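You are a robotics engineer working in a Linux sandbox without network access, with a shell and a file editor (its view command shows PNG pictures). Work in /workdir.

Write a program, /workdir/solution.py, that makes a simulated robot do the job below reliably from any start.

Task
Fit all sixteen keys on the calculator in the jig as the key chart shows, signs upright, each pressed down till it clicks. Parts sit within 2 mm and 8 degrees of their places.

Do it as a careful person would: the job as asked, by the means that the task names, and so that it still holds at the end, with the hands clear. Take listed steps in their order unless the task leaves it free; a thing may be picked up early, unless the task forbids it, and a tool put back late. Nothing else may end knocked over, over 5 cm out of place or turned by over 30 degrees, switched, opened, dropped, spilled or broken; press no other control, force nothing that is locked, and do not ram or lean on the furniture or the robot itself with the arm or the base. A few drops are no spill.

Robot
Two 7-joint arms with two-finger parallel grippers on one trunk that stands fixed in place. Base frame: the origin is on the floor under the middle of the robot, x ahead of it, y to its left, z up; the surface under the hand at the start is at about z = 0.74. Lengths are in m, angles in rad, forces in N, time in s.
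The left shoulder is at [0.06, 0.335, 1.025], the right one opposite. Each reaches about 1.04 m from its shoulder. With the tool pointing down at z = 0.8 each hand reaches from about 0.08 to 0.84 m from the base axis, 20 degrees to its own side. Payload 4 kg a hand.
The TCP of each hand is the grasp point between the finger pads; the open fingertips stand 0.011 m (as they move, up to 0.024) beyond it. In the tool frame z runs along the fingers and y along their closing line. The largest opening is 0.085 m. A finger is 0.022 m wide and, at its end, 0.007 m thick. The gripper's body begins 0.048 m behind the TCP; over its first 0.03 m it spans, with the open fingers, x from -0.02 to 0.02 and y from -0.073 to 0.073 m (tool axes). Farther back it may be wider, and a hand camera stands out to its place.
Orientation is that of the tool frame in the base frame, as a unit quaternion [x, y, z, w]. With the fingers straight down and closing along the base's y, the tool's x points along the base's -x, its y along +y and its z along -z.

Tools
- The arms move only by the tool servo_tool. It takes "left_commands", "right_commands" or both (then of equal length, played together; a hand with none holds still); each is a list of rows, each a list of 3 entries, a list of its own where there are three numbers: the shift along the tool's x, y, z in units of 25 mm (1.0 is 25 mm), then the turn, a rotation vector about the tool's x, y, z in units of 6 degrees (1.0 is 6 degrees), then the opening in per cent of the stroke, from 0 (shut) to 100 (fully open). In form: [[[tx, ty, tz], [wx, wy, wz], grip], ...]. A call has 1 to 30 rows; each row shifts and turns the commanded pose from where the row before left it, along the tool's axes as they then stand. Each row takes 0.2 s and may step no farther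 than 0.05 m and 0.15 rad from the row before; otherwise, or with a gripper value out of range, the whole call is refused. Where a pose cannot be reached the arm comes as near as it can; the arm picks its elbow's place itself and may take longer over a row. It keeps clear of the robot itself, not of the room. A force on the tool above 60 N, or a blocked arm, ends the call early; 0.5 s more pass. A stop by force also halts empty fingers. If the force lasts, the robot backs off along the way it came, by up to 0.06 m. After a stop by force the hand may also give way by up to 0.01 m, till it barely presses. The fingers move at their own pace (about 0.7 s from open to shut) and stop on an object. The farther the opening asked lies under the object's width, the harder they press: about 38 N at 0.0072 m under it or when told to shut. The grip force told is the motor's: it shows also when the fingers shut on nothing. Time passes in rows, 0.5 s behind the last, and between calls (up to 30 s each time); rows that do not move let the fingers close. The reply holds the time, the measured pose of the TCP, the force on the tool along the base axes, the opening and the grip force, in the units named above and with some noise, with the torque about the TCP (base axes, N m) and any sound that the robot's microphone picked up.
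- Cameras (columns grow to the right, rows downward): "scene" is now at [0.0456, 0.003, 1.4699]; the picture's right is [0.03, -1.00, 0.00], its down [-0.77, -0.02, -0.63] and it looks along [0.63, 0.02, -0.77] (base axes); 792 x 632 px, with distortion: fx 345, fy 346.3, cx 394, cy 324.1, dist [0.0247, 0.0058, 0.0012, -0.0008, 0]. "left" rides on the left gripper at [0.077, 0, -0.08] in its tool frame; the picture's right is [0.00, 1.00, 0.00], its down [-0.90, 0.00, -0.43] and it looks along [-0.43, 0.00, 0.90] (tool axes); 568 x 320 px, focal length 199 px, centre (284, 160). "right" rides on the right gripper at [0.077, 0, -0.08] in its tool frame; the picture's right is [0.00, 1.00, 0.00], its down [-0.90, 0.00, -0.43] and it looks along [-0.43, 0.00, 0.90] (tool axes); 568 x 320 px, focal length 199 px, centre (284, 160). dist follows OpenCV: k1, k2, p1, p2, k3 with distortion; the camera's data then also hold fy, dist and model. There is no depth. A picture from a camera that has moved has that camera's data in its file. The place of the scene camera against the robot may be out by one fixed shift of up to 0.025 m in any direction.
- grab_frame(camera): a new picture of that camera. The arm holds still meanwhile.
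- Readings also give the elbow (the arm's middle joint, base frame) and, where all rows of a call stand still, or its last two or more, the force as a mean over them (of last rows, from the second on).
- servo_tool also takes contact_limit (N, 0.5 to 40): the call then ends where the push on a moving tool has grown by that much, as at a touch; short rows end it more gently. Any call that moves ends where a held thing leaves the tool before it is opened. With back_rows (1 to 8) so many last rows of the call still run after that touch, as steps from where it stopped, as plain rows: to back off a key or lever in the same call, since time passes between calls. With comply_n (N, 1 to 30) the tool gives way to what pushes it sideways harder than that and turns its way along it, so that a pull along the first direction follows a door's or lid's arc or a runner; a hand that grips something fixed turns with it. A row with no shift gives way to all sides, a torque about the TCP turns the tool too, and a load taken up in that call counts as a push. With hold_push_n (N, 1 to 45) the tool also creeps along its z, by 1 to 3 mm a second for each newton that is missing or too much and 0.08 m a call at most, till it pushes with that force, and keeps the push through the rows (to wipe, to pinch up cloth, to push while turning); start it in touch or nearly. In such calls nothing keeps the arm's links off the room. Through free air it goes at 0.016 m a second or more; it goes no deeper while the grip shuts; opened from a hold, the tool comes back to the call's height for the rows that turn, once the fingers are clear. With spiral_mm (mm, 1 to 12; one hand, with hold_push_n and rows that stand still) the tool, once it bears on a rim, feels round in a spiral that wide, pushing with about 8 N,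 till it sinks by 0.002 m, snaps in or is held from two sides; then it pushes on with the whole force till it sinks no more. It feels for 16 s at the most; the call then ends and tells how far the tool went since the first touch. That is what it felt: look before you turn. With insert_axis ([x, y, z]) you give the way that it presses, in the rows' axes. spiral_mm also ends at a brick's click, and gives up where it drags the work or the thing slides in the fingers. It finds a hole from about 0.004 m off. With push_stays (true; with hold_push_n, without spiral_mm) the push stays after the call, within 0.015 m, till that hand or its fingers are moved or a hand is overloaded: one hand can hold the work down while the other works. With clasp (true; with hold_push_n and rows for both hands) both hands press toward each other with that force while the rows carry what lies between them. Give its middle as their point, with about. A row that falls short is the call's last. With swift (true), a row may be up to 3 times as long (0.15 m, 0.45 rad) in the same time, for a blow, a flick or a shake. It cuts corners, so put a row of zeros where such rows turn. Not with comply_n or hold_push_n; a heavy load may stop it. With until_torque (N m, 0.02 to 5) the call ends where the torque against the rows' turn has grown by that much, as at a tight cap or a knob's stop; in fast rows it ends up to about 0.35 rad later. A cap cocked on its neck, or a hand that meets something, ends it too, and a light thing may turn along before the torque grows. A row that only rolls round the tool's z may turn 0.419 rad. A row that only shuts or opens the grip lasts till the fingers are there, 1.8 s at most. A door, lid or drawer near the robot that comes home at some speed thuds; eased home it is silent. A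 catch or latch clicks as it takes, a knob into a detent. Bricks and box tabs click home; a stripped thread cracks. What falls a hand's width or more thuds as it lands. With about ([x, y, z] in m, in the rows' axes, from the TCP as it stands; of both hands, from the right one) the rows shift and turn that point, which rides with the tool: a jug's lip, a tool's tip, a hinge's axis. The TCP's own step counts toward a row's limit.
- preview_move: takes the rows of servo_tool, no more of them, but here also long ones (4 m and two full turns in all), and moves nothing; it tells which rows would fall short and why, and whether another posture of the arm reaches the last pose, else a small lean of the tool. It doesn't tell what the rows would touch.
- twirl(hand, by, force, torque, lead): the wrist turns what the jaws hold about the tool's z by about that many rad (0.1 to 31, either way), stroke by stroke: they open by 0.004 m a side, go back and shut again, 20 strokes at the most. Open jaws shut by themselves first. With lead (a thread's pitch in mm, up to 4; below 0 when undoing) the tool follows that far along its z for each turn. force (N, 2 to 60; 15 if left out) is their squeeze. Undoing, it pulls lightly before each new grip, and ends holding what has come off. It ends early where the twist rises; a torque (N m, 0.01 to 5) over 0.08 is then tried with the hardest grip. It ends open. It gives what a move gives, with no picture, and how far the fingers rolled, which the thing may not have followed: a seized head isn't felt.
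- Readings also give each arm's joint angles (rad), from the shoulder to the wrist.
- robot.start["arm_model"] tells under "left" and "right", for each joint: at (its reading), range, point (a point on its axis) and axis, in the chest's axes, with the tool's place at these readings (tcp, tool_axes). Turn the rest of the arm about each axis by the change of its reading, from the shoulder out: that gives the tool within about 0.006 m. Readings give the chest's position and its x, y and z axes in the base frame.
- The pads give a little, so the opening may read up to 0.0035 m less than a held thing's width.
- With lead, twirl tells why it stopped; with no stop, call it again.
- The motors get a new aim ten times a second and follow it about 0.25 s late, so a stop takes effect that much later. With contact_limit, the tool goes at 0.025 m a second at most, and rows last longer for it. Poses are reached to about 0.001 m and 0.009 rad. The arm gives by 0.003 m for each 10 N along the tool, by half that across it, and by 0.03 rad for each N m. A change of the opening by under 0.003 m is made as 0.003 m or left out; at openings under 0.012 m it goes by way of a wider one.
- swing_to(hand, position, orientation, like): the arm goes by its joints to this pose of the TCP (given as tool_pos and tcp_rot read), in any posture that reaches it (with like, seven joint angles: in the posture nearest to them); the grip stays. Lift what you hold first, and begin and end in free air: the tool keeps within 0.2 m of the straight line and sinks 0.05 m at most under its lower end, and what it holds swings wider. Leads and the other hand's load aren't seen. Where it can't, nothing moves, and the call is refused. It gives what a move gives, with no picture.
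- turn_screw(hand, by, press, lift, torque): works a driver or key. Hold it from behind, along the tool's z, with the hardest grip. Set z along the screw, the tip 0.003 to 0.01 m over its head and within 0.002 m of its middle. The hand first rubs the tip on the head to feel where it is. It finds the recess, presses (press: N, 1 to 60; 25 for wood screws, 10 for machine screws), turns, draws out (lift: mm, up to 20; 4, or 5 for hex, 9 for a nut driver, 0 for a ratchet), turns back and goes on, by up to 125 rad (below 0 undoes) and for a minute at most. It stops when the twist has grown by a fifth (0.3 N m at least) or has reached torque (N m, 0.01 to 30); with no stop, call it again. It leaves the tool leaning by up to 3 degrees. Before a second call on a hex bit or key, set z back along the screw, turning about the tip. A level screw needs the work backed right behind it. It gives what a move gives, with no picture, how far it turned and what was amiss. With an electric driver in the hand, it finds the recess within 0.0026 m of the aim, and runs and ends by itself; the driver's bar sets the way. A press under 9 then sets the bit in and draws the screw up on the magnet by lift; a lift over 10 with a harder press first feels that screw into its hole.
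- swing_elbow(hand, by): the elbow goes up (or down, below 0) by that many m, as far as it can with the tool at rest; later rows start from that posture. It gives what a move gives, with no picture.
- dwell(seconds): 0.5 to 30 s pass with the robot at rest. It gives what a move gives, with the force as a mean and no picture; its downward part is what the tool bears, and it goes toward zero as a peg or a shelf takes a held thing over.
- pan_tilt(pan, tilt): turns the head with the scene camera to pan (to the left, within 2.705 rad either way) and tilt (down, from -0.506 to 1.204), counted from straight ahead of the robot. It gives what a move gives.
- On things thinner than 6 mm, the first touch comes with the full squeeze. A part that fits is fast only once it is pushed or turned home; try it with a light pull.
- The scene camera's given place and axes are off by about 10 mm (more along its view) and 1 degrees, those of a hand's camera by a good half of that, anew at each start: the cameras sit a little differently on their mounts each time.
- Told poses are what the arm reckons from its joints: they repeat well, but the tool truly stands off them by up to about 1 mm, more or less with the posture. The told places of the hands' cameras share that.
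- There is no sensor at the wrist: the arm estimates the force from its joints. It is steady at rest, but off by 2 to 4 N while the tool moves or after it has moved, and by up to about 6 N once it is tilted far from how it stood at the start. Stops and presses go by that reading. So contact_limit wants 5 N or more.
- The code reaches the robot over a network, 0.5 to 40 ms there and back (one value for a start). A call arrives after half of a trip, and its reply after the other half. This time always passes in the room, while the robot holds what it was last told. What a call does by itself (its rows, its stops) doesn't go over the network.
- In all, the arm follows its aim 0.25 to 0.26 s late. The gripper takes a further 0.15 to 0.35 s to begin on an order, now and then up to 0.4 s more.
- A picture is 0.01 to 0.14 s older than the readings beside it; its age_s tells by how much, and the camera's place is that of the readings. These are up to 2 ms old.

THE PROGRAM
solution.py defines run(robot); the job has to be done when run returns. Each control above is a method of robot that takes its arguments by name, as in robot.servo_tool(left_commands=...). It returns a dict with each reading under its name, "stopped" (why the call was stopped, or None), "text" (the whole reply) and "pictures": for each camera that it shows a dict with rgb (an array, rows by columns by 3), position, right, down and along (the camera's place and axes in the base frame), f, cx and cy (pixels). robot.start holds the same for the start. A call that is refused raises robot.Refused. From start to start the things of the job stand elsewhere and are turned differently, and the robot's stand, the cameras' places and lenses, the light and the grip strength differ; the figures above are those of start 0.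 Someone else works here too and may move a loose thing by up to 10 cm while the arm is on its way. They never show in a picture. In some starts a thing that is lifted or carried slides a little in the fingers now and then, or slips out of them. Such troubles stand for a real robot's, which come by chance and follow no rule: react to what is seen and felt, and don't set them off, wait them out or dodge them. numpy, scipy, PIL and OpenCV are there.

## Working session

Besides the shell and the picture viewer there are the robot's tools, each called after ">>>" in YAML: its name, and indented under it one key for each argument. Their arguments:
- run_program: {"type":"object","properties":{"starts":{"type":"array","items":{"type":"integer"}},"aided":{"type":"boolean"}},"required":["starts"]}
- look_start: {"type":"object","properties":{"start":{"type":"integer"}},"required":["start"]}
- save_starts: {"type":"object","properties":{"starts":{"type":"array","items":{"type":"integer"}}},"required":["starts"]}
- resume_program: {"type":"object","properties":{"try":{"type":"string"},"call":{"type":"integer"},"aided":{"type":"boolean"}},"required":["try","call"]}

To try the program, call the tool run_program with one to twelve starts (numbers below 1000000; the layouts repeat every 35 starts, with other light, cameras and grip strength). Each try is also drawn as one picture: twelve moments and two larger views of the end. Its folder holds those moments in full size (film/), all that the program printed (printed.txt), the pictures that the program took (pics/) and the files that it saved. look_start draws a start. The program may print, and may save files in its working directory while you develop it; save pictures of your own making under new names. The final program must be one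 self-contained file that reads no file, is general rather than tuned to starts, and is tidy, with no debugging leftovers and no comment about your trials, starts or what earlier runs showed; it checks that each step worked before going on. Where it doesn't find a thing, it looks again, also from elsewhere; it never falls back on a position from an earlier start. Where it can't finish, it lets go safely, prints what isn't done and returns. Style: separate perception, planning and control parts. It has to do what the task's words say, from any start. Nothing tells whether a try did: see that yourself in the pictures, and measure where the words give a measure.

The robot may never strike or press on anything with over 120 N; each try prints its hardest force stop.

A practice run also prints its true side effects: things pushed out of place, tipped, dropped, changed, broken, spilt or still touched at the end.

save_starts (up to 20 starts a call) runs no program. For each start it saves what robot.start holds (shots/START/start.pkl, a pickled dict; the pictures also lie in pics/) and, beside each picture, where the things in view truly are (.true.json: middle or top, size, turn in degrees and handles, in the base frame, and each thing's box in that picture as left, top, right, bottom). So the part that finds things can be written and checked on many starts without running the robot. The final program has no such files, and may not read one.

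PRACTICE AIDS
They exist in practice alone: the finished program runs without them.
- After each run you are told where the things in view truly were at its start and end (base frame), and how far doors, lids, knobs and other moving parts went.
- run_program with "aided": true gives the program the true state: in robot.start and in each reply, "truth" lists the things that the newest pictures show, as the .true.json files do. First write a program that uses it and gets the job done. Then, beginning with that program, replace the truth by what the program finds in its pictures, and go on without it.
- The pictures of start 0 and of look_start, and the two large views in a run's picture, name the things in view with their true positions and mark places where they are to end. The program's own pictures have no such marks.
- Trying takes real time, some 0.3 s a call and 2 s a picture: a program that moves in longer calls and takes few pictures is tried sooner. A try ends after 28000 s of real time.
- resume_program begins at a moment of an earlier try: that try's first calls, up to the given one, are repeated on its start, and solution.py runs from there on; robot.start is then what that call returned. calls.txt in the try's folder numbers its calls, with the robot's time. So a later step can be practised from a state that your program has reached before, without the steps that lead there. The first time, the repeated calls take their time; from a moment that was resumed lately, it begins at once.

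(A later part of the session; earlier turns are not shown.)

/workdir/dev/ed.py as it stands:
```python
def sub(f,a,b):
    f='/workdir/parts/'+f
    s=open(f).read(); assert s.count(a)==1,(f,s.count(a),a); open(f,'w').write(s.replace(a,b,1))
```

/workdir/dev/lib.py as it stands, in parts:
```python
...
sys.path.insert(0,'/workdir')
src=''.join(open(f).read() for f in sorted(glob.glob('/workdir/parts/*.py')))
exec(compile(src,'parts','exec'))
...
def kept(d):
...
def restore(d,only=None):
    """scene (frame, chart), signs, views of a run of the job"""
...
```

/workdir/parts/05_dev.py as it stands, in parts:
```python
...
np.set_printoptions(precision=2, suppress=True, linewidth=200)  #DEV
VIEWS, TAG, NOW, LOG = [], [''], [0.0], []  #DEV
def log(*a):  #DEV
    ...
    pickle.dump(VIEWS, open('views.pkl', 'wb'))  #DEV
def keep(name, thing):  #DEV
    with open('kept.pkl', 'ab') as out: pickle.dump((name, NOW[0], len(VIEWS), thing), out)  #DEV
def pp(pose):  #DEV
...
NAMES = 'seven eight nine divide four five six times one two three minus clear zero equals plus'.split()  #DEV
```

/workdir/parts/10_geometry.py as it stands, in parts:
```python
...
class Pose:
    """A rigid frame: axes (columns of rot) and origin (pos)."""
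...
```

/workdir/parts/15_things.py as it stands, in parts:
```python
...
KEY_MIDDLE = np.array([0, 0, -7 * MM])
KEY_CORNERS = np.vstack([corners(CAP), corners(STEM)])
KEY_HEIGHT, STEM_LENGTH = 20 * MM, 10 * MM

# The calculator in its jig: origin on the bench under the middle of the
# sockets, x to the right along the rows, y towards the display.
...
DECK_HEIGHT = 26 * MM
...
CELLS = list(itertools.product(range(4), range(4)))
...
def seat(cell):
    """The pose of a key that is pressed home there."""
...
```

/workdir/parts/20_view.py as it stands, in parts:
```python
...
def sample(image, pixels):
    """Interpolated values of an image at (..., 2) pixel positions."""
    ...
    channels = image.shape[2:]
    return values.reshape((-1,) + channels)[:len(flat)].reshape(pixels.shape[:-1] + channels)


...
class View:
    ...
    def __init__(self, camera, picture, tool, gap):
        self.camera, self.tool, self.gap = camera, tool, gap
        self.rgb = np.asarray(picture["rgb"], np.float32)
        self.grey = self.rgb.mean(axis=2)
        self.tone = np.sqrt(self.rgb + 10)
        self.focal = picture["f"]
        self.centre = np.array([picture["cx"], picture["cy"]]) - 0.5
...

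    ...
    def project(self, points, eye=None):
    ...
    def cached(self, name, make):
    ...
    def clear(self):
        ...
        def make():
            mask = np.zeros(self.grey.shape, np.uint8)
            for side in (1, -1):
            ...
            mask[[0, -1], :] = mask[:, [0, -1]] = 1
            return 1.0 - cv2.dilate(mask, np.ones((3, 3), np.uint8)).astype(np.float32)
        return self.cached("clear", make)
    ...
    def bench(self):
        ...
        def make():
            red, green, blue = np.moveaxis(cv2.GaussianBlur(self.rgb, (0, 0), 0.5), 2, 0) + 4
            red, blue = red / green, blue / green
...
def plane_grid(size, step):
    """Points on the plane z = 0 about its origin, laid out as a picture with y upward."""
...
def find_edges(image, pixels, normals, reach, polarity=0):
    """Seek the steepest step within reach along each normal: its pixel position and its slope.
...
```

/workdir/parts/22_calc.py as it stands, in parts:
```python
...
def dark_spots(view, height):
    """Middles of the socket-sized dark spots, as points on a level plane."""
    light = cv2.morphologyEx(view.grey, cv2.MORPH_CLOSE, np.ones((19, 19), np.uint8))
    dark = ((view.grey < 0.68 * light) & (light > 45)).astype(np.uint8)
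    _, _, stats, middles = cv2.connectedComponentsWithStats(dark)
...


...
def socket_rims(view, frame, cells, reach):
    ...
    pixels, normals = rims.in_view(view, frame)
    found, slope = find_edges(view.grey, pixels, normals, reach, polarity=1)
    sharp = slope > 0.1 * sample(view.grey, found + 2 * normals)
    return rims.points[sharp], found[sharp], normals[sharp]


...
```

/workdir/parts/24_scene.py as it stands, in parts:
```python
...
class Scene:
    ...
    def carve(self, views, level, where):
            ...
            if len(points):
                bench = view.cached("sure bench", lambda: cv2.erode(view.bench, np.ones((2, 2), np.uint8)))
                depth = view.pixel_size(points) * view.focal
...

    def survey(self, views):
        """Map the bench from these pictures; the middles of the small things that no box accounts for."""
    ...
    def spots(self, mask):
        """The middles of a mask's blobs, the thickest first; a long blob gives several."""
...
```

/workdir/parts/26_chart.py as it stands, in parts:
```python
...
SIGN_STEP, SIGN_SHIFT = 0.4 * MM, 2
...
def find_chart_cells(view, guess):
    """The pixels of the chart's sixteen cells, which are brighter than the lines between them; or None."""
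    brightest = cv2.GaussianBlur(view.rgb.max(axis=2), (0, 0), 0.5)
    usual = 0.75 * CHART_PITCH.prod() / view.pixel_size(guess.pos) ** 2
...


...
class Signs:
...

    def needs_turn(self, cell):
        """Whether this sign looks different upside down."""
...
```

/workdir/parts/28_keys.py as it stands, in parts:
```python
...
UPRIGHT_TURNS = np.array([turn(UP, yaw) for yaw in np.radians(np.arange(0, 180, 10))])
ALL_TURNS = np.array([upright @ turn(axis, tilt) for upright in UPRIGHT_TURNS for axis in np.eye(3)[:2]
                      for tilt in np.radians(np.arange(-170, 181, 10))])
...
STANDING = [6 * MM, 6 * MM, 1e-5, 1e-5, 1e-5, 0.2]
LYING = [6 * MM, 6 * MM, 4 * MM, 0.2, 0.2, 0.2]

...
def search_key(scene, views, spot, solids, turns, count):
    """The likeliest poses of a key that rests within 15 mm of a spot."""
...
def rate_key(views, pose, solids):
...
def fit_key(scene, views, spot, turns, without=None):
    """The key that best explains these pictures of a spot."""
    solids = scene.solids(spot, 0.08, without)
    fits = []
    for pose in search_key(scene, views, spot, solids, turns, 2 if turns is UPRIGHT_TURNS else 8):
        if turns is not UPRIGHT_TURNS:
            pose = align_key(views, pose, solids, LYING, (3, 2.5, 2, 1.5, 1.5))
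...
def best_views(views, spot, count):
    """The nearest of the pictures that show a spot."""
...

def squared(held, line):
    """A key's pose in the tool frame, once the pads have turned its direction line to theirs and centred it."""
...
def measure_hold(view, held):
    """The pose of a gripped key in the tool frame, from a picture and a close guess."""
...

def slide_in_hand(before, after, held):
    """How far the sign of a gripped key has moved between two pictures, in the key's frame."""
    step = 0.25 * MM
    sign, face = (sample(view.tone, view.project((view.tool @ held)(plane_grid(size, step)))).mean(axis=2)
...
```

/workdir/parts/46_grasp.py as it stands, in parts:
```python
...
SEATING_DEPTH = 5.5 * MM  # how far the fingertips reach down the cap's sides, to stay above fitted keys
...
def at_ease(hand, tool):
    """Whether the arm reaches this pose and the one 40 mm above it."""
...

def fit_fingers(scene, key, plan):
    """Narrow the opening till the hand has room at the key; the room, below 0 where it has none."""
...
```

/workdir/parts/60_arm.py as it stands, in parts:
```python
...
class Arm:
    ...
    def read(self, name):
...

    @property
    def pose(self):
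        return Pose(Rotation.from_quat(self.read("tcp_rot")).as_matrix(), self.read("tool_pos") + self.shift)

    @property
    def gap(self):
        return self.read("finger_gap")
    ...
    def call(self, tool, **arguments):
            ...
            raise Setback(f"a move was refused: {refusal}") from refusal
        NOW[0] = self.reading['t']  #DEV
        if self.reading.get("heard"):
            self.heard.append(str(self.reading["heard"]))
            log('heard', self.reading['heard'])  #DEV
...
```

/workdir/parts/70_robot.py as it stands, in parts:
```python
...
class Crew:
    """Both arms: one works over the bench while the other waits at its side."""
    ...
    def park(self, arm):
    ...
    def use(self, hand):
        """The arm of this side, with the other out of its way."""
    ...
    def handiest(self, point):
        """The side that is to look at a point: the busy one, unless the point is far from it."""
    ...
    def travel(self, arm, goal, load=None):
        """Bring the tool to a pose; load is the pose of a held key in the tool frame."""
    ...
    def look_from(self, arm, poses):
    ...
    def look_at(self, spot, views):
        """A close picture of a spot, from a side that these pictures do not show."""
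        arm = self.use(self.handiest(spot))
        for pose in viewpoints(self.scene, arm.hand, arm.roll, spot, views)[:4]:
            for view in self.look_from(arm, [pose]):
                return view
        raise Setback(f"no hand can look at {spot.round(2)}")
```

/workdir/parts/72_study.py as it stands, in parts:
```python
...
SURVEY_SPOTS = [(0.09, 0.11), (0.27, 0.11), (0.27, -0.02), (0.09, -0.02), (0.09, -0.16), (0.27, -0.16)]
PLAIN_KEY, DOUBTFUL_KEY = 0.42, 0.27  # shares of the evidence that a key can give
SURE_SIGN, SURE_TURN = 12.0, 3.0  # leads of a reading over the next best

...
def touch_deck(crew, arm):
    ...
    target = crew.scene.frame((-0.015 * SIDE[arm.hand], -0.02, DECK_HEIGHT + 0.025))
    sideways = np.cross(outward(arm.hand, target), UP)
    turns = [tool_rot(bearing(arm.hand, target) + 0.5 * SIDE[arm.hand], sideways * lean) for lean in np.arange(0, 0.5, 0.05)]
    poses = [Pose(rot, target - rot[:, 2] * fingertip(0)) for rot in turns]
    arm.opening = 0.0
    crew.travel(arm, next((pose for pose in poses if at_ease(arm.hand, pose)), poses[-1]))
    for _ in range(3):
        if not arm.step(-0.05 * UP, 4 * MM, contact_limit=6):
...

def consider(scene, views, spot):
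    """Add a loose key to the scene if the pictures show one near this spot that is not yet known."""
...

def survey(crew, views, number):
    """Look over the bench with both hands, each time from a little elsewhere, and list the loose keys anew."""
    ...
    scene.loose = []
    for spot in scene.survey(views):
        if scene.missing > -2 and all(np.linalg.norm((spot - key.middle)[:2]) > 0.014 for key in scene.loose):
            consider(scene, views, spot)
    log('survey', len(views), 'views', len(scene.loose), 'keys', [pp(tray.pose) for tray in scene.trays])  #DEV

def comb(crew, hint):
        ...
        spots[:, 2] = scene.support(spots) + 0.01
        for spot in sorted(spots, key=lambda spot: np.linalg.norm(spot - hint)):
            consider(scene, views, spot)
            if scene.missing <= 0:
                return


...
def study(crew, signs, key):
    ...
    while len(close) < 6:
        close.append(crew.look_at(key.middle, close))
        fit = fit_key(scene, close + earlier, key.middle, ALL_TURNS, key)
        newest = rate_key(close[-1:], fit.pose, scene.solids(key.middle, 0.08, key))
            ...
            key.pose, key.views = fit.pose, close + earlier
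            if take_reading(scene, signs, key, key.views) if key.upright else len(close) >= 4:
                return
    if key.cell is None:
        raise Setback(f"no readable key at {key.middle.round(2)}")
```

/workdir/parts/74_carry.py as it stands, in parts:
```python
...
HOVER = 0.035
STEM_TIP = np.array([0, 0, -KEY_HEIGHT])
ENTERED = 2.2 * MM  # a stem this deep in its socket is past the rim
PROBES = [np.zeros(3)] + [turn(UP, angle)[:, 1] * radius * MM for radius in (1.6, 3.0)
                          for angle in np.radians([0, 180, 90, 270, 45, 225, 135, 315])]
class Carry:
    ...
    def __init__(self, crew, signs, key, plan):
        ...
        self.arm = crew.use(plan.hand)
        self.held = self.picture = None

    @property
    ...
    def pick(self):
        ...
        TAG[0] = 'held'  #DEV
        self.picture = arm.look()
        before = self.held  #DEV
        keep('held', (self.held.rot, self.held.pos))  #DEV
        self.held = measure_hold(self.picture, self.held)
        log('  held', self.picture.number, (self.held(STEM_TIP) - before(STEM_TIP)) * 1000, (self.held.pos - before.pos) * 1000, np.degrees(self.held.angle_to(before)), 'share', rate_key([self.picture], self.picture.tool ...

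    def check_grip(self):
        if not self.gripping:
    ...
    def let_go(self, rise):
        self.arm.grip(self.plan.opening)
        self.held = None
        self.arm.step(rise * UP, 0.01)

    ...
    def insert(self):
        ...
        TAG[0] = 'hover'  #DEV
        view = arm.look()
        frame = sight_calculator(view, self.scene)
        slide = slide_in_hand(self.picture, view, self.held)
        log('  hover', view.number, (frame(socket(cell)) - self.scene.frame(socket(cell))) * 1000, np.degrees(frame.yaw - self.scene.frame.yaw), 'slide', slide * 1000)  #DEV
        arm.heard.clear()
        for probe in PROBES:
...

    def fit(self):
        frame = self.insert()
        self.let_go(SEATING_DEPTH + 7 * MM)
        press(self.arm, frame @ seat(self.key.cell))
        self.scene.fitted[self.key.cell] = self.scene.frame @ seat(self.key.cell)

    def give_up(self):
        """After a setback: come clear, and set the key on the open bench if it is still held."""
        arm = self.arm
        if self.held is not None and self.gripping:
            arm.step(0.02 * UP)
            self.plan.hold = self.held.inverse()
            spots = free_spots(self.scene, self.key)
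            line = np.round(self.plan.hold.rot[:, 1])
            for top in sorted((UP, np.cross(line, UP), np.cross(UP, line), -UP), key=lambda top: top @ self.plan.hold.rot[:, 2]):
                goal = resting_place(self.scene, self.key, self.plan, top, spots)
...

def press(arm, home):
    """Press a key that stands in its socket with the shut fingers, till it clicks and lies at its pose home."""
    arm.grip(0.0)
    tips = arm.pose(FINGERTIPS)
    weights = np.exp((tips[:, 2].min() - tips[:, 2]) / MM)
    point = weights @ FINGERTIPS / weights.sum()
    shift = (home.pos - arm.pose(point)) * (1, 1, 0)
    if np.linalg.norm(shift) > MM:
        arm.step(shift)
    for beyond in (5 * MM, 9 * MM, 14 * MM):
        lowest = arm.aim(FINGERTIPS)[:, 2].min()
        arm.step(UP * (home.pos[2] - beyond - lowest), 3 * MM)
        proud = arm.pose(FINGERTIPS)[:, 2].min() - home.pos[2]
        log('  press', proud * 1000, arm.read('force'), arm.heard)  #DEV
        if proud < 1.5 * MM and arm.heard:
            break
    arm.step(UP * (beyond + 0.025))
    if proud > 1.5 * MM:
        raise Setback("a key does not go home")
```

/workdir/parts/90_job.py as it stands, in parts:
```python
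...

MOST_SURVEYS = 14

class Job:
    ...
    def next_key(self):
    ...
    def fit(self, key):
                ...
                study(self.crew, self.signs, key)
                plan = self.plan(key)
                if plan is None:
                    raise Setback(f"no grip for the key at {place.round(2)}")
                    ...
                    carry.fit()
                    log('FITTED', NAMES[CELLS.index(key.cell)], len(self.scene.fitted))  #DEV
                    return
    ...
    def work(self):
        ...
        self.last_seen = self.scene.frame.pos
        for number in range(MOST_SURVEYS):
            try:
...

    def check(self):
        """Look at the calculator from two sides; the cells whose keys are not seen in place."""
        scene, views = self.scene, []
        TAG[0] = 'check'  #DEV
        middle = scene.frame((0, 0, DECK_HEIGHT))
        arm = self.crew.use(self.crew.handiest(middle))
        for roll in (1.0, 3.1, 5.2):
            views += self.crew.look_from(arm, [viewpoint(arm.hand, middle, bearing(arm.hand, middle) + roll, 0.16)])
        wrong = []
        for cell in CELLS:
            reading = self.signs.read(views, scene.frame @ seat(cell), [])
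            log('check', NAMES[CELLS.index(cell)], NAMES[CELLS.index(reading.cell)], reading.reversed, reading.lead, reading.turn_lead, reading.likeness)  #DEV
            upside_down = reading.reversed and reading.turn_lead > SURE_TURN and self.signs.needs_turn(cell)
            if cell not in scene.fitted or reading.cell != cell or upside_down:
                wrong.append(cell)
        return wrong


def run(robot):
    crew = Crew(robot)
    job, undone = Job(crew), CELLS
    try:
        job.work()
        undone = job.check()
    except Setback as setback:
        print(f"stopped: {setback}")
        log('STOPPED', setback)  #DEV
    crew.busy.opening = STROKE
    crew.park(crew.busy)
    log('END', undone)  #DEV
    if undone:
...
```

View /workdir/v/m.png

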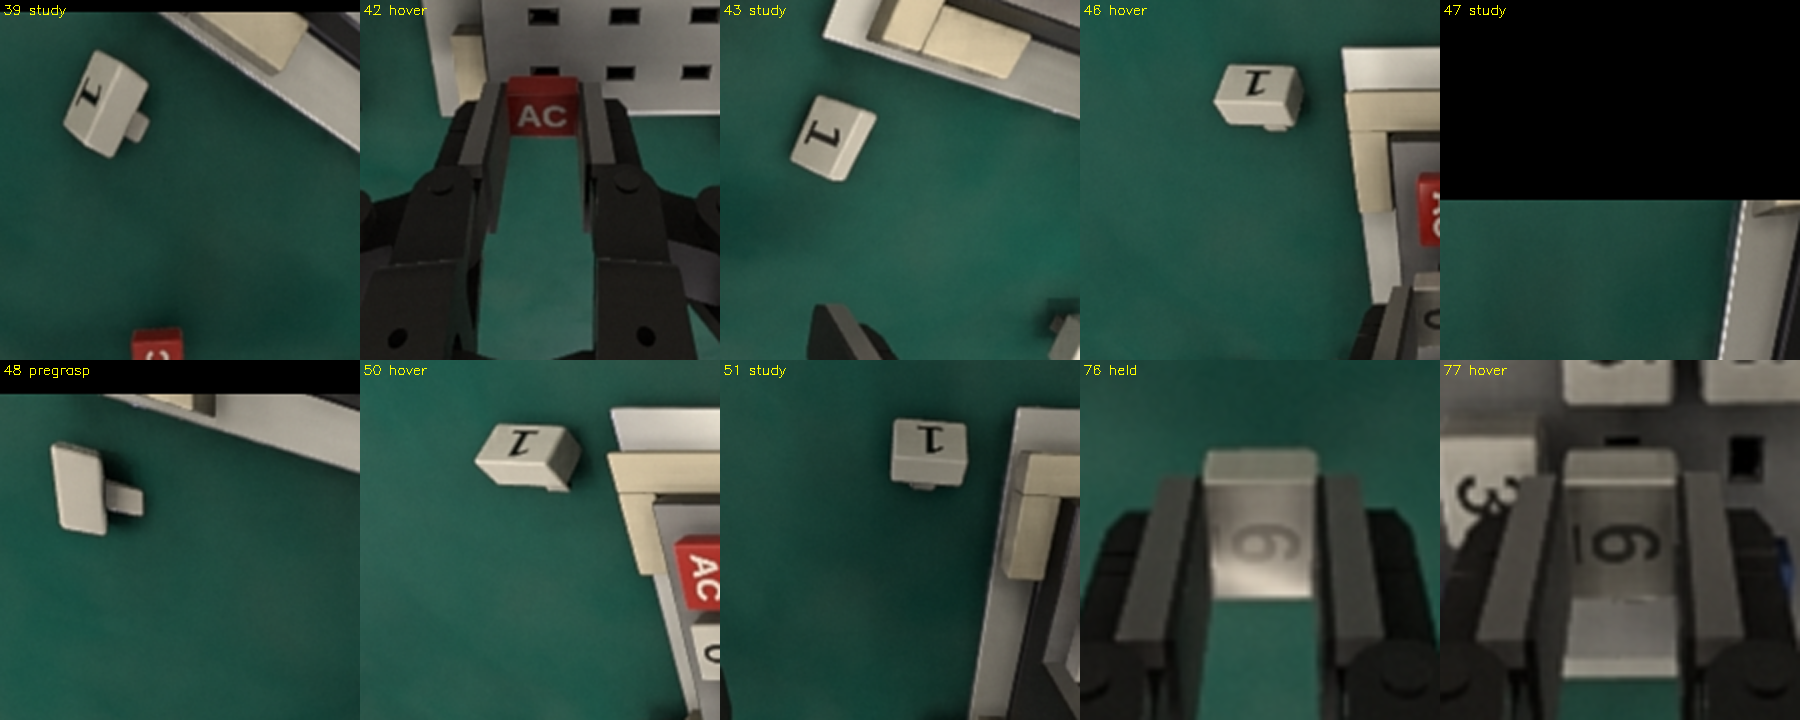

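```bash
cd /workdir && cat > dev/e1.py <<'EOF'
exec(open('/workdir/dev/ed.py').read())
# ---- dev helpers
sub('05_dev.py',"VIEWS, TAG, NOW, LOG = [], [''], [0.0], []  #DEV","VIEWS, TAG, NOW, LOG, BEGUN = [], [''], [0.0], [], time.time()  #DEV\nclass TimeUp(Exception): pass  #DEV")
sub('05_dev.py',"def keep(name","def clock():  #DEV\n    return 'real %.0f cpu %.0f' % (time.time() - BEGUN, time.process_time())  #DEV\ndef keep(name")
sub('60_arm.py',"        NOW[0] = self.reading['t']  #DEV\n","        NOW[0] = self.reading['t']  #DEV\n        if time.time() - BEGUN > 3300: raise TimeUp  #DEV\n")
# ---- views
sub('20_view.py',"""    return values.reshape((-1,) + channels)[:len(flat)].reshape(pixels.shape[:-1] + channels)""",
"""    return values.reshape((-1,) + channels)[:len(flat)].reshape(pixels.shape[:-1] + channels).astype(np.float32)""")
sub('20_view.py',"""        self.rgb = np.asarray(picture["rgb"], np.float32)
        self.grey = self.rgb.mean(axis=2)
        self.tone = np.sqrt(self.rgb + 10)
""","""        self.rgb = np.ascontiguousarray(picture["rgb"], np.uint8)
        self.tone = np.sqrt(self.rgb + np.float32(10))
""")
sub('20_view.py',"""    @property
    def eye(self):""","""    @property
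    def grey(self):
        return self.rgb.mean(axis=2, dtype=np.float32)

    @property
    def eye(self):""")
sub('20_view.py',"np.zeros(self.grey.shape, np.uint8)","np.zeros(self.rgb.shape[:2], np.uint8)")
sub('20_view.py',"return 1.0 - cv2.dilate(mask, np.ones((3, 3), np.uint8)).astype(np.float32)","return 1 - cv2.dilate(mask, np.ones((3, 3), np.uint8))")
sub('20_view.py',"cv2.GaussianBlur(self.rgb, (0, 0), 0.5)","cv2.GaussianBlur(np.float32(self.rgb), (0, 0), 0.5)")
sub('22_calc.py',"""    light = cv2.morphologyEx(view.grey, cv2.MORPH_CLOSE, np.ones((19, 19), np.uint8))
    dark = ((view.grey < 0.68 * light)""","""    grey = view.grey
    light = cv2.morphologyEx(grey, cv2.MORPH_CLOSE, np.ones((19, 19), np.uint8))
    dark = ((grey < 0.68 * light)""")
sub('22_calc.py',"""    found, slope = find_edges(view.grey, pixels, normals, reach, polarity=1)
    sharp = slope > 0.1 * sample(view.grey, found + 2 * normals)""","""    grey = view.grey
    found, slope = find_edges(grey, pixels, normals, reach, polarity=1)
    sharp = slope > 0.1 * sample(grey, found + 2 * normals)""")
sub('24_scene.py',"""bench = view.cached("sure bench", lambda: cv2.erode(view.bench, np.ones((2, 2), np.uint8)))""","""bench = cv2.erode(view.bench, np.ones((2, 2), np.uint8))""")
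sub('26_chart.py',"cv2.GaussianBlur(view.rgb.max(axis=2), (0, 0), 0.5)","cv2.GaussianBlur(np.float32(view.rgb.max(axis=2)), (0, 0), 0.5)")
EOF
python3 dev/e1.py && cat > dev/t3.py <<'EOF'
exec(open('/workdir/dev/lib.py').read())
import cProfile,pstats,resource
scene,signs,V=restore('runs/011_start1',range(0,32))
S=[v for v in V if v.tag in('cal','survey')]
pr=cProfile.Profile(); pr.enable()
t=time.process_time(); spots=scene.survey(S); print('map',time.process_time()-t,len(spots))
t=time.process_time()
for s in spots:
    f=fit_key(scene,best_views(S,s,5),s,UPRIGHT_TURNS); print(s*1000,pp(f.pose),round(f.evidence),round(f.share,2))
print('upright',time.process_time()-t)
t=time.process_time()
for s in spots[:4]: f=fit_key(scene,best_views(S,s,5),s,ALL_TURNS)
print('all',(time.process_time()-t)/4)
pr.disable(); pstats.Stats(pr).sort_stats('cumtime').print_stats(22)
print(resource.getrusage(resource.RUSAGE_SELF).ru_maxrss/1000)
EOF
python3 dev/t3.py 2>&1 | cut -c1-130 | grep -v '^$'
```

```text
map 2.7918293619999996 40
[822.5  190.   752.18] (822.2 191.0 760.2 y132 t0) 229 0.65
[692.5  197.5  752.18] (691.8 197.1 760.2 y139 t0) 281 0.84
[782.5  -67.5  752.18] (781.4 -66.8 760.2 y93 t0) 234 0.8
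[ 612.5  -387.5   752.18] (611.2 -387.4 760.2 y26 t0) 277 0.82
[720.     7.5  752.18] (721.1 7.7 760.2 y157 t0) 270 0.82
[ 787.5  -200.    752.18] (788.2 -199.3 760.2 y40 t0) 166 0.49
[510.   210.   752.18] (509.9 210.3 760.2 y42 t0) 246 0.81
[ 447.5  -267.5   752.18] (447.2 -267.5 760.2 y15 t0) 156 0.59
[627.5  172.5  752.18] (627.3 173.6 760.2 y16 t0) 282 0.88
[492.5  -77.5  752.18] (491.3 -78.3 760.2 y32 t0) 207 0.73
[ 507.5  -157.5   752.18] (507.4 -158.5 760.2 y16 t0) 262 0.85
[542.5  -87.5  752.18] (542.2 -86.2 760.2 y165 t0) 263 0.85
[495.    15.   752.18] (495.4 15.8 760.2 y168 t0) 254 0.81
[ 462.5  -177.5   752.18] (464.3 -175.9 760.2 y90 t0) 184 0.55
[ 930.   -310.    752.18] (928.1 -311.2 760.2 y156 t0) 57 0.18
[ 567.5  -150.    752.18] (569.7 -149.3 760.2 y162 t0) 267 0.87
[ 910.   -307.5   752.18] (895.0 -292.5 902.6 y0 t0) 0 0.0
[670.    -2.5  752.18] (672.1 -6.7 760.2 y148 t0) 233 0.73
[840.   200.   752.18] (822.3 191.0 760.2 y132 t0) 186 0.67
[ 890.   -305.    752.18] (875.0 -305.0 858.5 y60 t0) 3 0.06
[ 950.   -307.5   752.18] (935.0 -292.5 975.5 y0 t0) 0 0.0
[ 870.   -302.5   752.18] (858.7 -298.4 833.4 y151 t0) 0 0.0
[812.5   10.   752.18] (822.5 21.0 764.5 y95 t0) -53 -0.18
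[812.5   32.5  752.18] (823.7 45.1 763.4 y90 t0) -54 -0.16
[815.    97.5  752.18] (826.7 88.3 762.9 y88 t0) -41 -0.14
[ 980.   -477.5   752.18] (978.1 -496.0 760.2 y18 t0) -29 -0.25
Traceback (most recent call last):
  File "/workdir/dev/t3.py", line 9, in <module>
    f=fit_key(scene,best_views(S,s,5),s,UPRIGHT_TURNS); print(s*1000,pp(f.pose),round(f.evidence),round(f.share,2))
  File "parts", line 1042, in fit_key
  File "parts", line 1030, in rate_key
TypeError: cannot unpack non-iterable numpy.float64 object
```

```bash
cd /workdir && sed -i 's/^for s in spots:$/for s in spots[:25]:/; s/; print(s\*1000.*$//' dev/t3.py && python3 dev/t3.py 2>&1 | cut -c1-130 | grep -v '^$'; python3 -c "
import numpy; numpy.show_config()" | grep -i -A3 'blas' | head -12; env | grep -i 'thread\|omp'
```

```text
map 2.438040128 40
upright 5.159846635
all 2.52322563275
         1530095 function calls (1529627 primitive calls) in 11.173 seconds
   Ordered by: cumulative time
   List reduced from 285 to 22 due to restriction <22>
   ncalls  tottime  percall  cumtime  percall filename:lineno(function)
       29    0.004    0.000    9.693    0.334 parts:1034(fit_key)
       29    1.314    0.045    7.955    0.274 parts:954(search_key)
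      143    0.240    0.002    4.310    0.030 parts:920(key_templates)
    15912    1.237    0.000    4.234    0.000 parts:119(ray_hits)
     3286    0.009    0.000    3.892    0.001 parts:876(through_key)
    67558    3.769    0.000    3.769    0.000 {method 'reduce' of 'numpy.ufunc' objects}
    19064    0.007    0.000    1.961    0.000 {method 'max' of 'numpy.ndarray' objects}
    16394    0.006    0.000    1.511    0.000 {method 'min' of 'numpy.ndarray' objects}
        1    0.004    0.004    1.451    1.451 parts:695(survey)
       14    0.506    0.036    1.396    0.100 parts:684(carve)
      109    0.040    0.000    1.325    0.012 parts:439(align)
      107    0.001    0.000    1.290    0.012 parts:988(align_key)
      143    0.081    0.001    0.948    0.007 parts:904(patch_features)
      448    0.003    0.000    0.897    0.002 parts:989(measure)
    29106    0.493    0.000    0.818    0.000 parts:288(project)
       29    0.630    0.022    0.728    0.025 parts:938(resting_heights)
    88738    0.683    0.000    0.693    0.000 parts:79(__call__)
     2311    0.019    0.000    0.500    0.000 parts:471(colour_edges)
     2630    0.012    0.000    0.488    0.000 parts:881(visible_edges)
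     9340    0.033    0.000    0.468    0.000 parts:144(crosses)
431.556
    "blas": {
      "name": "scipy-openblas",
      "found": true,
      "version": "0.3.30",
      "detection method": "pkgconfig",
      "openblas configuration": "OpenBLAS 0.3.30  USE64BITINT DYNAMIC_ARCH NO_AFFINITY Haswell MAX_THREADS=64",
      "pc file directory": "/project/.openblas"
    },
    "lapack": {
      "name": "scipy-openblas",
numpy/__config__.py:155: UserWarning: Install `pyyaml` for better output
  warnings.warn("Install `pyyaml` for better output", stacklevel=1)
```

```bash
cd /workdir && grep 'study\|KEY' runs/011_start1/log.txt | awk '$1>1100' | cut -c1-110 | head -24; cat > dev/e3.py <<'EOF'
exec(open('/workdir/dev/ed.py').read())
sub('26_chart.py','''    def needs_turn(self, cell):''','''    def locate(self, view, pose, cell):
        """How far a known sign lies from its place on a face, in the key's frame, and how well it matches there."""
        def detail(picture):
            picture = np.log(np.float32(picture) + 10)
            return cv2.GaussianBlur(picture, (0, 0), 0.8) - cv2.GaussianBlur(picture, (0, 0), 4)
        sign = detail(self.pictures[CELLS.index(cell)])[4:-4, 4:-4]
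        size = (np.array(sign.shape[::-1]) + 30) * SIGN_STEP
        face = detail(sample(view.rgb, view.project(pose(plane_grid(size, SIGN_STEP)))).min(axis=-1))
        scores = cv2.resize(cv2.matchTemplate(face, sign, cv2.TM_CCOEFF_NORMED), None, fx=3, fy=3, interpolation=cv2.INTER_CUBIC)
        row, column = np.array(np.unravel_index(scores.argmax(), scores.shape)) - len(scores) // 2
        return np.array([column, -row, 0]) * SIGN_STEP / 3, scores.max()

    def needs_turn(self, cell):''')
EOF
python3 dev/e3.py; cat > dev/t4.py <<'EOF'
exec(open('/workdir/dev/lib.py').read())
import re
d='runs/011_start1'
L=open(d+'/log.txt').read().split('\n')
K=[k for k in kept(d) if k[0]=='held']
items=[];name=None
for l in L:
    w=l.split()
    if len(w)>2 and w[1]=='read': name=w[2]
    if len(w)>2 and w[1]=='held': h=int(w[2])
    if len(w)>2 and w[1]=='hover': items.append((name,h,int(w[2])))
scene,signs,V=restore(d,{n for i in items for n in i[1:]})
V={v.number:v for v in V}
for name,h,o in items:
    held=Pose(*[k[3] for k in K if k[2]==h+1][0]); m=measure_hold(V[h],held)
    c=CELLS[NAMES.index(name)]
    print('%-7s'%name,*['%s %.2f |'%(s[:2]*1000,sc) for s,sc in (signs.locate(V[n],V[n].tool@m,c) for n in (h,o))], (measure_hold(V[o],m).pos-m.pos)*1000, round(rate_key([V[o]],V[o].tool@m,[]).share,2))
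EOF
python3 dev/t4.py
```

```text
1258.4 KEY (681.2 -114.4 770.7 y-90 t172)
1298.0   study 191 (681.3 -114.1 770.8 y-89 t170) ev 120.17 sh 0.38 newest 0.4
1303.9   study 192 (681.3 -114.3 770.8 y-90 t171) ev 145.12 sh 0.37 newest 0.33
1310.2   study 193 (681.3 -114.5 770.7 y-90 t172) ev 175.79 sh 0.37 newest 0.38
1317.1   study 194 (681.3 -114.5 770.7 y90 t172) ev 201.63 sh 0.37 newest 0.34
1362.2 KEY (919.9 -323.2 752.5 y2 t66)
1406.4   study 207 (919.4 -322.9 752.8 y3 t67) ev 30.99 sh 0.12 newest -0.86
1411.4   study 208 (914.7 -311.8 911.4 y120 t160) ev 0.0 sh 0.0 newest 0.0
1414.7   study 209 (914.7 -308.3 905.5 y120 t140) ev 0.0 sh 0.0 newest 0.0
1546.9 KEY (681.6 -60.3 770.5 y-90 t175)
1577.9   study 232 (681.3 -61.0 780.5 y90 t4) ev 123.29 sh 0.49 newest 0.5
1660.3 KEY (681.2 -114.4 770.6 y-90 t172)
1691.5   study 250 (681.4 -114.3 770.8 y-89 t171) ev 116.32 sh 0.37 newest 0.4
1697.3   study 251 (681.3 -114.5 770.8 y91 t173) ev 144.62 sh 0.37 newest 0.36
1703.8   study 252 (681.3 -114.4 770.7 y-90 t172) ev 171.5 sh 0.36 newest 0.36
1710.8   study 253 (681.4 -114.4 770.6 y-90 t172) ev 199.14 sh 0.36 newest 0.37
1802.4 KEY (968.5 -315.7 748.4 y-146 t84)
1816.5   study 271 (984.5 -302.4 758.4 y162 t41) ev 58.2 sh 0.26 newest -0.01
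1819.7   study 272 (975.7 -300.9 761.1 y-3 t20) ev 25.81 sh 0.2 newest 0.24
1822.2   study 273 (975.0 -301.1 761.3 y-4 t24) ev 45.18 sh 0.24 newest 0.24
2004.7 KEY (681.2 -114.3 770.9 y-89 t171)
2044.9   study 301 (681.6 -114.6 771.0 y91 t171) ev 121.06 sh 0.38 newest 0.4
2050.8   study 302 (681.4 -114.6 770.9 y-90 t172) ev 145.9 sh 0.37 newest 0.35
2056.4   study 303 (681.4 -114.5 770.8 y90 t172) ev 178.41 sh 0.38 newest 0.4
divide  [0.53 0.13] 0.79 | [0.53 0.13] 0.95 | [-0.24 -0.01 -0.04] 0.55
plus    [-0.13  0.13] 0.97 | [-0.13  0.13] 0.97 | [ 0.01 -0.    0.04] 0.75
clear   [-0.27  0.53] 0.93 | [-0.27  0.53] 0.97 | [-0.11  0.   -0.02] 0.68
zero    [-0.27 -0.13] 0.98 | [-0.27 -0.13] 0.99 | [-0.03 -0.05  0.02] 0.6
five    [-0.13 -0.4 ] 0.96 | [-0.13 -0.27] 0.98 | [-0.17 -0.01 -0.01] 0.62
eight   [-0.27  0.13] 0.97 | [-0.27  0.13] 0.99 | [-0.02  0.    0.  ] 0.62
three   [0.13 0.13] 0.99 | [0.13 0.13] 0.99 | [-0.23 -0.04 -0.05] 0.63
six     [-0.27 -0.27] 0.66 | [-0.13 -0.27] 0.98 | [-0.06 -0.06 -0.  ] 0.7
times   [-0.13 -0.27] 0.99 | [-0.13 -0.27] 0.98 | [-0.4  -0.   -0.06] 0.52
four    [0.13 0.13] 0.94 | [0.13 0.13] 0.99 | [-0.14 -0.03  0.02] 0.62
minus   [0.27 0.13] 0.94 | [0.27 0.13] 0.95 | [-0.16 -0.   -0.02] 0.55
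nine    [ 0.  -0.4] 0.98 | [ 0.  -0.4] 0.98 | [-0.29 -0.02 -0.03] 0.74
seven   [ 0.   -0.13] 0.97 | [0. 0.] 0.99 | [0.18 0.   0.07] 0.65
two     [-0.27 -0.13] 0.98 | [-0.27 -0.13] 0.99 | [ 0.12 -0.    0.06] 0.68
equals  [0.13 0.  ] 0.95 | [0.13 0.  ] 0.96 | [-0.82  0.02 -0.15] 0.58
one     [0.13 0.13] 0.98 | [0.13 0.  ] 0.98 | [-0.14  0.01 -0.02] 0.65
```

```bash
cd /workdir && cat > dev/e4.py <<'EOF'
exec(open('/workdir/dev/ed.py').read())
import re
def cut(f,a,b,new=''):
    f='/workdir/parts/'+f; s=open(f).read(); i=s.index(a); j=s.index(b,i) if b else len(s); open(f,'w').write(s[:i]+new+s[j:])
# ---- perception
sub('28_keys.py','''LYING = [''','''PLAIN_KEY, DOUBTFUL_KEY = 0.42, 0.27  # shares of the evidence that a key can give
LYING = [''')
sub('28_keys.py','''    fits = []
    for pose in search_key(scene, views, spot, solids, turns, 2 if turns is UPRIGHT_TURNS else 8):
        if turns''','''    poses, fits = search_key(scene, views, spot, solids, turns, 2 if turns is UPRIGHT_TURNS else 8), []
    if turns is not UPRIGHT_TURNS:
        homes = [scene.frame @ seat(cell) for cell in CELLS if cell not in scene.fitted]
        poses += [home.raised(height * MM) for home in homes for height in (2, 6)
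                  if np.linalg.norm((home.pos - spot)[:2]) < 0.02]
    for pose in poses:
        if turns''')
sub('28_keys.py','''def squared(held''','''def recognise(scene, views, spots, plain=PLAIN_KEY):
    """Add the keys that the pictures show near these spots, till none is missing; the spots left in doubt.

    Upright keys are sought first, as that is quick, then tipped ones at the likeliest of the other spots.
    """
    for turns, least in ((UPRIGHT_TURNS, plain + 0.1), (ALL_TURNS, plain)):
        unclear = []
        for spot in spots:
            near = best_views(views, spot, 5)
            if scene.missing > 0 and near and all(np.linalg.norm((spot - key.middle)[:2]) > 0.014 for key in scene.loose):
                fit = fit_key(scene, near, spot, turns)
                key = Key(fit.pose, views=near)
                apart = all(solid.distance(key.middle) > 2 * MM for solid in scene.solids(key.middle, 0.02))
                log('  spot', len(turns), spot * 1000, pp(fit.pose), 'ev', fit.evidence, 'sh', fit.share, len(near), apart)  #DEV
                if apart and fit.share > least and fit.evidence > 60:
                    scene.loose.append(key)
                else:
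                    unclear.append((fit, apart, spot))
        unclear.sort(key=lambda entry: -entry[0].evidence)
        spots = [spot for _, _, spot in unclear[:12 + scene.missing]]
    return [fit.pose(KEY_MIDDLE) for fit, apart, _ in unclear if apart and fit.share > DOUBTFUL_KEY and fit.evidence > 40]


def stands_in_its_socket(scene, key):
    """Whether a key that has been read has its stem in its own socket, the right way round."""
    pose = (scene.frame @ seat(key.cell)).inverse() @ key.pose
    tip = pose(STEM_TIP) - STEM_TIP
    return np.linalg.norm(tip[:2]) < 2.5 * MM and tip[2] < STEM_LENGTH + MM and abs(pose.yaw) < 0.25


def squared(held''')
cut('28_keys.py','\n\ndef slide_in_hand',None,'')
sub('15_things.py',"KEY_HEIGHT, STEM_LENGTH = 20 * MM, 10 * MM\n","KEY_HEIGHT, STEM_LENGTH = 20 * MM, 10 * MM\nSTEM_TIP = -UP * KEY_HEIGHT\n")
# ---- planning
sub('46_grasp.py','''def fit_fingers(''','''def pointing(hand, target, roll):
    """The pose that has the shut fingertips at a point, leant no more than the reach asks."""
    sideways = np.cross(outward(hand, target), UP)
    turns = [tool_rot(bearing(hand, target) + roll * SIDE[hand], sideways * lean) for lean in np.arange(0, 0.5, 0.05)]
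    poses = [Pose(rot, target - rot[:, 2] * fingertip(0)) for rot in turns]
    return next((pose for pose in poses if at_ease(hand, pose)), poses[-1])


def fit_fingers(''')
# ---- study
sub('72_study.py','''PLAIN_KEY, DOUBTFUL_KEY = 0.42, 0.27  # shares of the evidence that a key can give
''','')
sub('72_study.py','''    sideways = np.cross(outward(arm.hand, target), UP)
    turns = [tool_rot(bearing(arm.hand, target) + 0.5 * SIDE[arm.hand], sideways * lean) for lean in np.arange(0, 0.5, 0.05)]
    poses = [Pose(rot, target - rot[:, 2] * fingertip(0)) for rot in turns]
    arm.opening = 0.0
    crew.travel(arm, next((pose for pose in poses if at_ease(arm.hand, pose)), poses[-1]))
''','''    arm.opening = 0.0
    crew.travel(arm, pointing(arm.hand, target, 0.5))
''')
cut('72_study.py','def consider(','def survey(','''def gather(crew, views, spots):
    """List the keys at these spots, and look again from nearby where the pictures leave a doubt."""
    scene = crew.scene
    for spot in recognise(scene, views, spots)[:4]:
        if scene.missing > 0 and all(np.linalg.norm((spot - key.middle)[:2]) > 0.014 for key in scene.loose):
            close = []
            for _ in range(3):
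                close += crew.look_at(spot, close)
            recognise(scene, close, [spot], PLAIN_KEY - 0.06)


''')
sub('72_study.py','''    for spot in scene.survey(views):
        if scene.missing > -2 and all(np.linalg.norm((spot - key.middle)[:2]) > 0.014 for key in scene.loose):
            consider(scene, views, spot)
''','''    gather(crew, views, scene.survey(views))
''')
sub('72_study.py',"for tray in scene.trays])  #DEV","for tray in scene.trays], clock())  #DEV")
sub('72_study.py','''        for spot in sorted(spots, key=lambda spot: np.linalg.norm(spot - hint)):
            consider(scene, views, spot)
            if scene.missing <= 0:
                return
''','''        gather(crew, views, sorted(spots, key=lambda spot: np.linalg.norm(spot - hint)))
        log('comb', len(views), 'views', len(scene.loose), 'keys', scene.missing, 'missing', clock())  #DEV
        if scene.missing <= 0:
            return
''')
sub('72_study.py','''        close.append(crew.look_at(key.middle, close))
''','''        more = crew.look_at(key.middle, close)
        if not more:
            break
        close += more
''')
sub('72_study.py','''            if take_reading(scene, signs, key, key.views) if key.upright else len(close) >= 4:
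                return
    if key.cell is None:
''','''            if key.pose.tilt < np.radians(15) and take_reading(scene, signs, key, key.views):
                return
            if not key.upright and len(close) >= 4:
                return
    if key.cell is None and (key.upright or len(close) < 2 or fit.share < DOUBTFUL_KEY):
''')
sub('70_robot.py','''        """A close picture of a spot, from a side that these pictures do not show."""
        arm = self.use(self.handiest(spot))
        for pose in viewpoints(self.scene, arm.hand, arm.roll, spot, views)[:4]:
            for view in self.look_from(arm, [pose]):
                return view
        raise Setback(f"no hand can look at {spot.round(2)}")
''','''        """A list of one close picture of a spot, from a side that these pictures do not show; empty if none can be had."""
        for hand in sorted(HANDS, key=lambda hand: hand != self.handiest(spot)):
            for pose in viewpoints(self.scene, hand, self.arms[hand].roll, spot, views)[:4]:
                pictures = self.look_from(self.use(hand), [pose])
                if pictures:
                    return pictures
        return []
''')
# ---- carry
sub('74_carry.py','''STEM_TIP = np.array([0, 0, -KEY_HEIGHT])
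''','')
sub('74_carry.py','''PROBES =''','''HOME = 1.6 * MM  # a key that is felt this near to the height of its seat is home
PRESSES = [(6, 0), (6, 1.5), (9, 2), (13, 2.5)]  # in mm: how far beyond the seat to aim, and how widely to rock
PROBES =''')
sub('74_carry.py','''        self.held = self.picture = None
''','''        self.held = None
''')
sub('74_carry.py','''        self.picture = arm.look()
''','''        view = arm.look()
''')
sub('74_carry.py','''measure_hold(self.picture, self.held)''','''measure_hold(view, self.held)''')
sub('74_carry.py',"""log('  held', self.picture.number,""","""log('  held', view.number,""")
sub('74_carry.py',"""rate_key([self.picture], self.picture.tool @ self.held, []).share)""","""rate_key([view], view.tool @ self.held, []).share, *(['sign', *self.signs.locate(view, view.tool @ self.held.shifted(0), key.cell)] if plan.seats else []))""")
sub('74_carry.py','''        slide = slide_in_hand(self.picture, view, self.held)
''','''        slide, match = self.signs.locate(view, view.tool @ self.held, cell)
''')
sub('74_carry.py',"""'slide', slide * 1000)  #DEV
""","""'slide', slide * 1000, match, arm.gap * 1000)  #DEV
        if match > 0.6 and np.linalg.norm(slide) > 1.3 * MM:
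            raise Setback("a key has slid in the fingers")
""")
cut('74_carry.py','    def fit(self):','    def give_up','''    def fit(self):
        arm, cell = self.arm, self.key.cell
        home = self.insert() @ seat(cell)
        arm.step(UP * min(0.0, home.pos[2] - arm.pose(FINGERTIPS)[:, 2].min()))
        log('  deeper', (home.pos[2] - STEM_LENGTH - arm.pose(self.held(STEM_TIP))[2]) * 1000, arm.read('force'))  #DEV
        self.let_go(SEATING_DEPTH + 7 * MM)
        proud = press(arm, home)
        if abs(proud) < HOME:
            self.scene.fitted[cell] = self.scene.frame @ seat(cell)
        elif 0 < proud < STEM_LENGTH - ENTERED:
            press_home(self.crew, cell)
        else:
            raise Setback("a key has not stayed in its socket")

''')
cut('74_carry.py','def press(arm',None,'''def press(arm, home):
    """Press a key that stands in its socket with the shut fingers; how far above its pose home it is then felt.

    A key that leans in its socket wedges, so the fingers rock it where it does not click.
    """
    arm.grip(0.0)
    tips = arm.pose(FINGERTIPS)
    weights = np.exp((tips[:, 2].min() - tips[:, 2]) / MM)
    point = weights @ FINGERTIPS / weights.sum()

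    def aside():
        return (home.pos - arm.pose(point)) * (1, 1, 0)
    if np.linalg.norm(aside()) > MM:
        arm.step(aside())
    for beyond, radius in np.array(PRESSES) * MM:
        arm.step(UP * (home.pos[2] - beyond - arm.aim(FINGERTIPS)[:, 2].min()) + aside() * (radius > 0), 3 * MM)
        if radius:
            arm.follow([arm.aim.shifted(turn(UP, angle)[:, 0] * radius) for angle in np.arange(11) * np.pi / 5] + [arm.aim])
        proud = arm.pose(FINGERTIPS)[:, 2].min() - home.pos[2]
        log('  press', proud * 1000, aside()[:2] * 1000, arm.read('force'), arm.heard)  #DEV
        if (proud < HOME and arm.heard) or not -HOME < proud < STEM_LENGTH - MM:
            break
    arm.step(UP * (beyond + 0.025))
    return proud


def press_home(crew, cell):
    """Press home the key that stands in this socket, with the nearer hand or else the other."""
    home = crew.scene.frame @ seat(cell)
    for hand in sorted(HANDS, key=lambda hand: np.linalg.norm(home.pos - SHOULDERS[hand])):
        arm = crew.use(hand)
        arm.opening = 0.0
        arm.heard.clear()
        crew.travel(arm, pointing(hand, home.pos + 0.02 * UP, 1.0))
        if abs(press(arm, home)) < HOME:
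            crew.scene.fitted[cell] = home
            return
    raise Setback("a key does not go home")
''')
# ---- job
sub('90_job.py','MOST_SURVEYS = 14','MOST_SURVEYS, MOST_FRUITLESS = 30, 7')
sub('90_job.py','''                plan = self.plan(key)
''','''                if key.cell is not None and stands_in_its_socket(self.scene, key):
                    self.scene.loose.remove(key)
                    press_home(self.crew, key.cell)
                    return
                plan = self.plan(key)
''')
sub('90_job.py',"len(self.scene.fitted))  #DEV","len(self.scene.fitted), clock())  #DEV")
cut('90_job.py','        for number in range(MOST_SURVEYS)','    def check','''        fruitless = 0
        for number in range(MOST_SURVEYS):
            before = len(self.scene.fitted)
            try:
                survey(self.crew, views, number)
                if self.scene.missing > 0:
                    comb(self.crew, self.last_seen)
                while self.scene.loose:
                    self.fit(self.next_key())
                if len(self.scene.fitted) == len(CELLS):
                    self.check()
            except Setback as setback:
                print(f"setback: {setback}")
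                log('SETBACK', setback)  #DEV
            views, fruitless = [], 0 if len(self.scene.fitted) > before else fruitless + 1
            if len(self.scene.fitted) == len(CELLS) or fruitless == MOST_FRUITLESS:
                return

''')
cut('90_job.py','    def check',None,'''    def check(self):
        """Look at the calculator from several sides, and strike off each key that is not seen in its place."""
        scene, views = self.scene, []
        TAG[0] = 'check'  #DEV
        middle = scene.frame((0, 0, DECK_HEIGHT))
        arm = self.crew.use(self.crew.handiest(middle))
        for roll in (1.0, 3.1, 5.2):
            views += self.crew.look_from(arm, [viewpoint(arm.hand, middle, bearing(arm.hand, middle) + roll, 0.16)])
        for cell in CELLS if views else []:
            reading = self.signs.read(views, scene.frame @ seat(cell), [])
            log('check', NAMES[CELLS.index(cell)], NAMES[CELLS.index(reading.cell)], reading.reversed, reading.lead, reading.turn_lead, reading.likeness)  #DEV
            upside_down = reading.reversed and reading.turn_lead > SURE_TURN and self.signs.needs_turn(cell)
            if reading.cell != cell or upside_down:
                del scene.fitted[cell]


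def run(robot):
    crew = Crew(robot)
    try:
        Job(crew).work()
    except Setback as setback:
        print(f"stopped: {setback}")
        log('STOPPED', setback)  #DEV
    except TimeUp: print('TIME UP'); return  #DEV
    crew.busy.opening = STROKE
    crew.park(crew.busy)
    undone = [(row + 1, column + 1) for row, column in CELLS if not crew.scene or (row, column) not in crew.scene.fitted]
    log('END', undone, clock())  #DEV
    print(f"not done: the keys in (row, column) {undone}" if undone else "all sixteen keys are fitted")
''')
EOF
python3 dev/e4.py && dev/build.sh && python3 -m pyflakes solution.py 2>&1 | head; cat > dev/t3.py <<'EOF'
exec(open('/workdir/dev/lib.py').read())
LOG.append(sys.stdout)
scene,signs,V=restore('runs/011_start1',list(range(0,31))+[191,192,193,194])
S=[v for v in V if v.tag in('cal','survey')]
t=time.process_time(); log=lambda *a:None
print(recognise(scene,S,scene.survey(S)),len(scene.loose),time.process_time()-t)
scene.loose=[]
for c in CELLS:
    if c!=(0,2): scene.fitted[c]=scene.frame@seat(c)
f=fit_key(scene,V[-4:],np.array([.681,-.114,.776]),ALL_TURNS); print(pp(f.pose),f.evidence,f.share)
k=Key(f.pose); del scene.fitted[(0,0)]
print(take_reading(scene,signs,k,V[-4:]),k.cell,stands_in_its_socket(scene,k))
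EOF
python3 dev/t3.py
```

```text
python3.13: No module named pyflakes
[] 16 7.747091718
(681.0 -115.8 780.5 y-90 t7) 123.63806850035367 0.4818701664202825
True (0, 2) True
```

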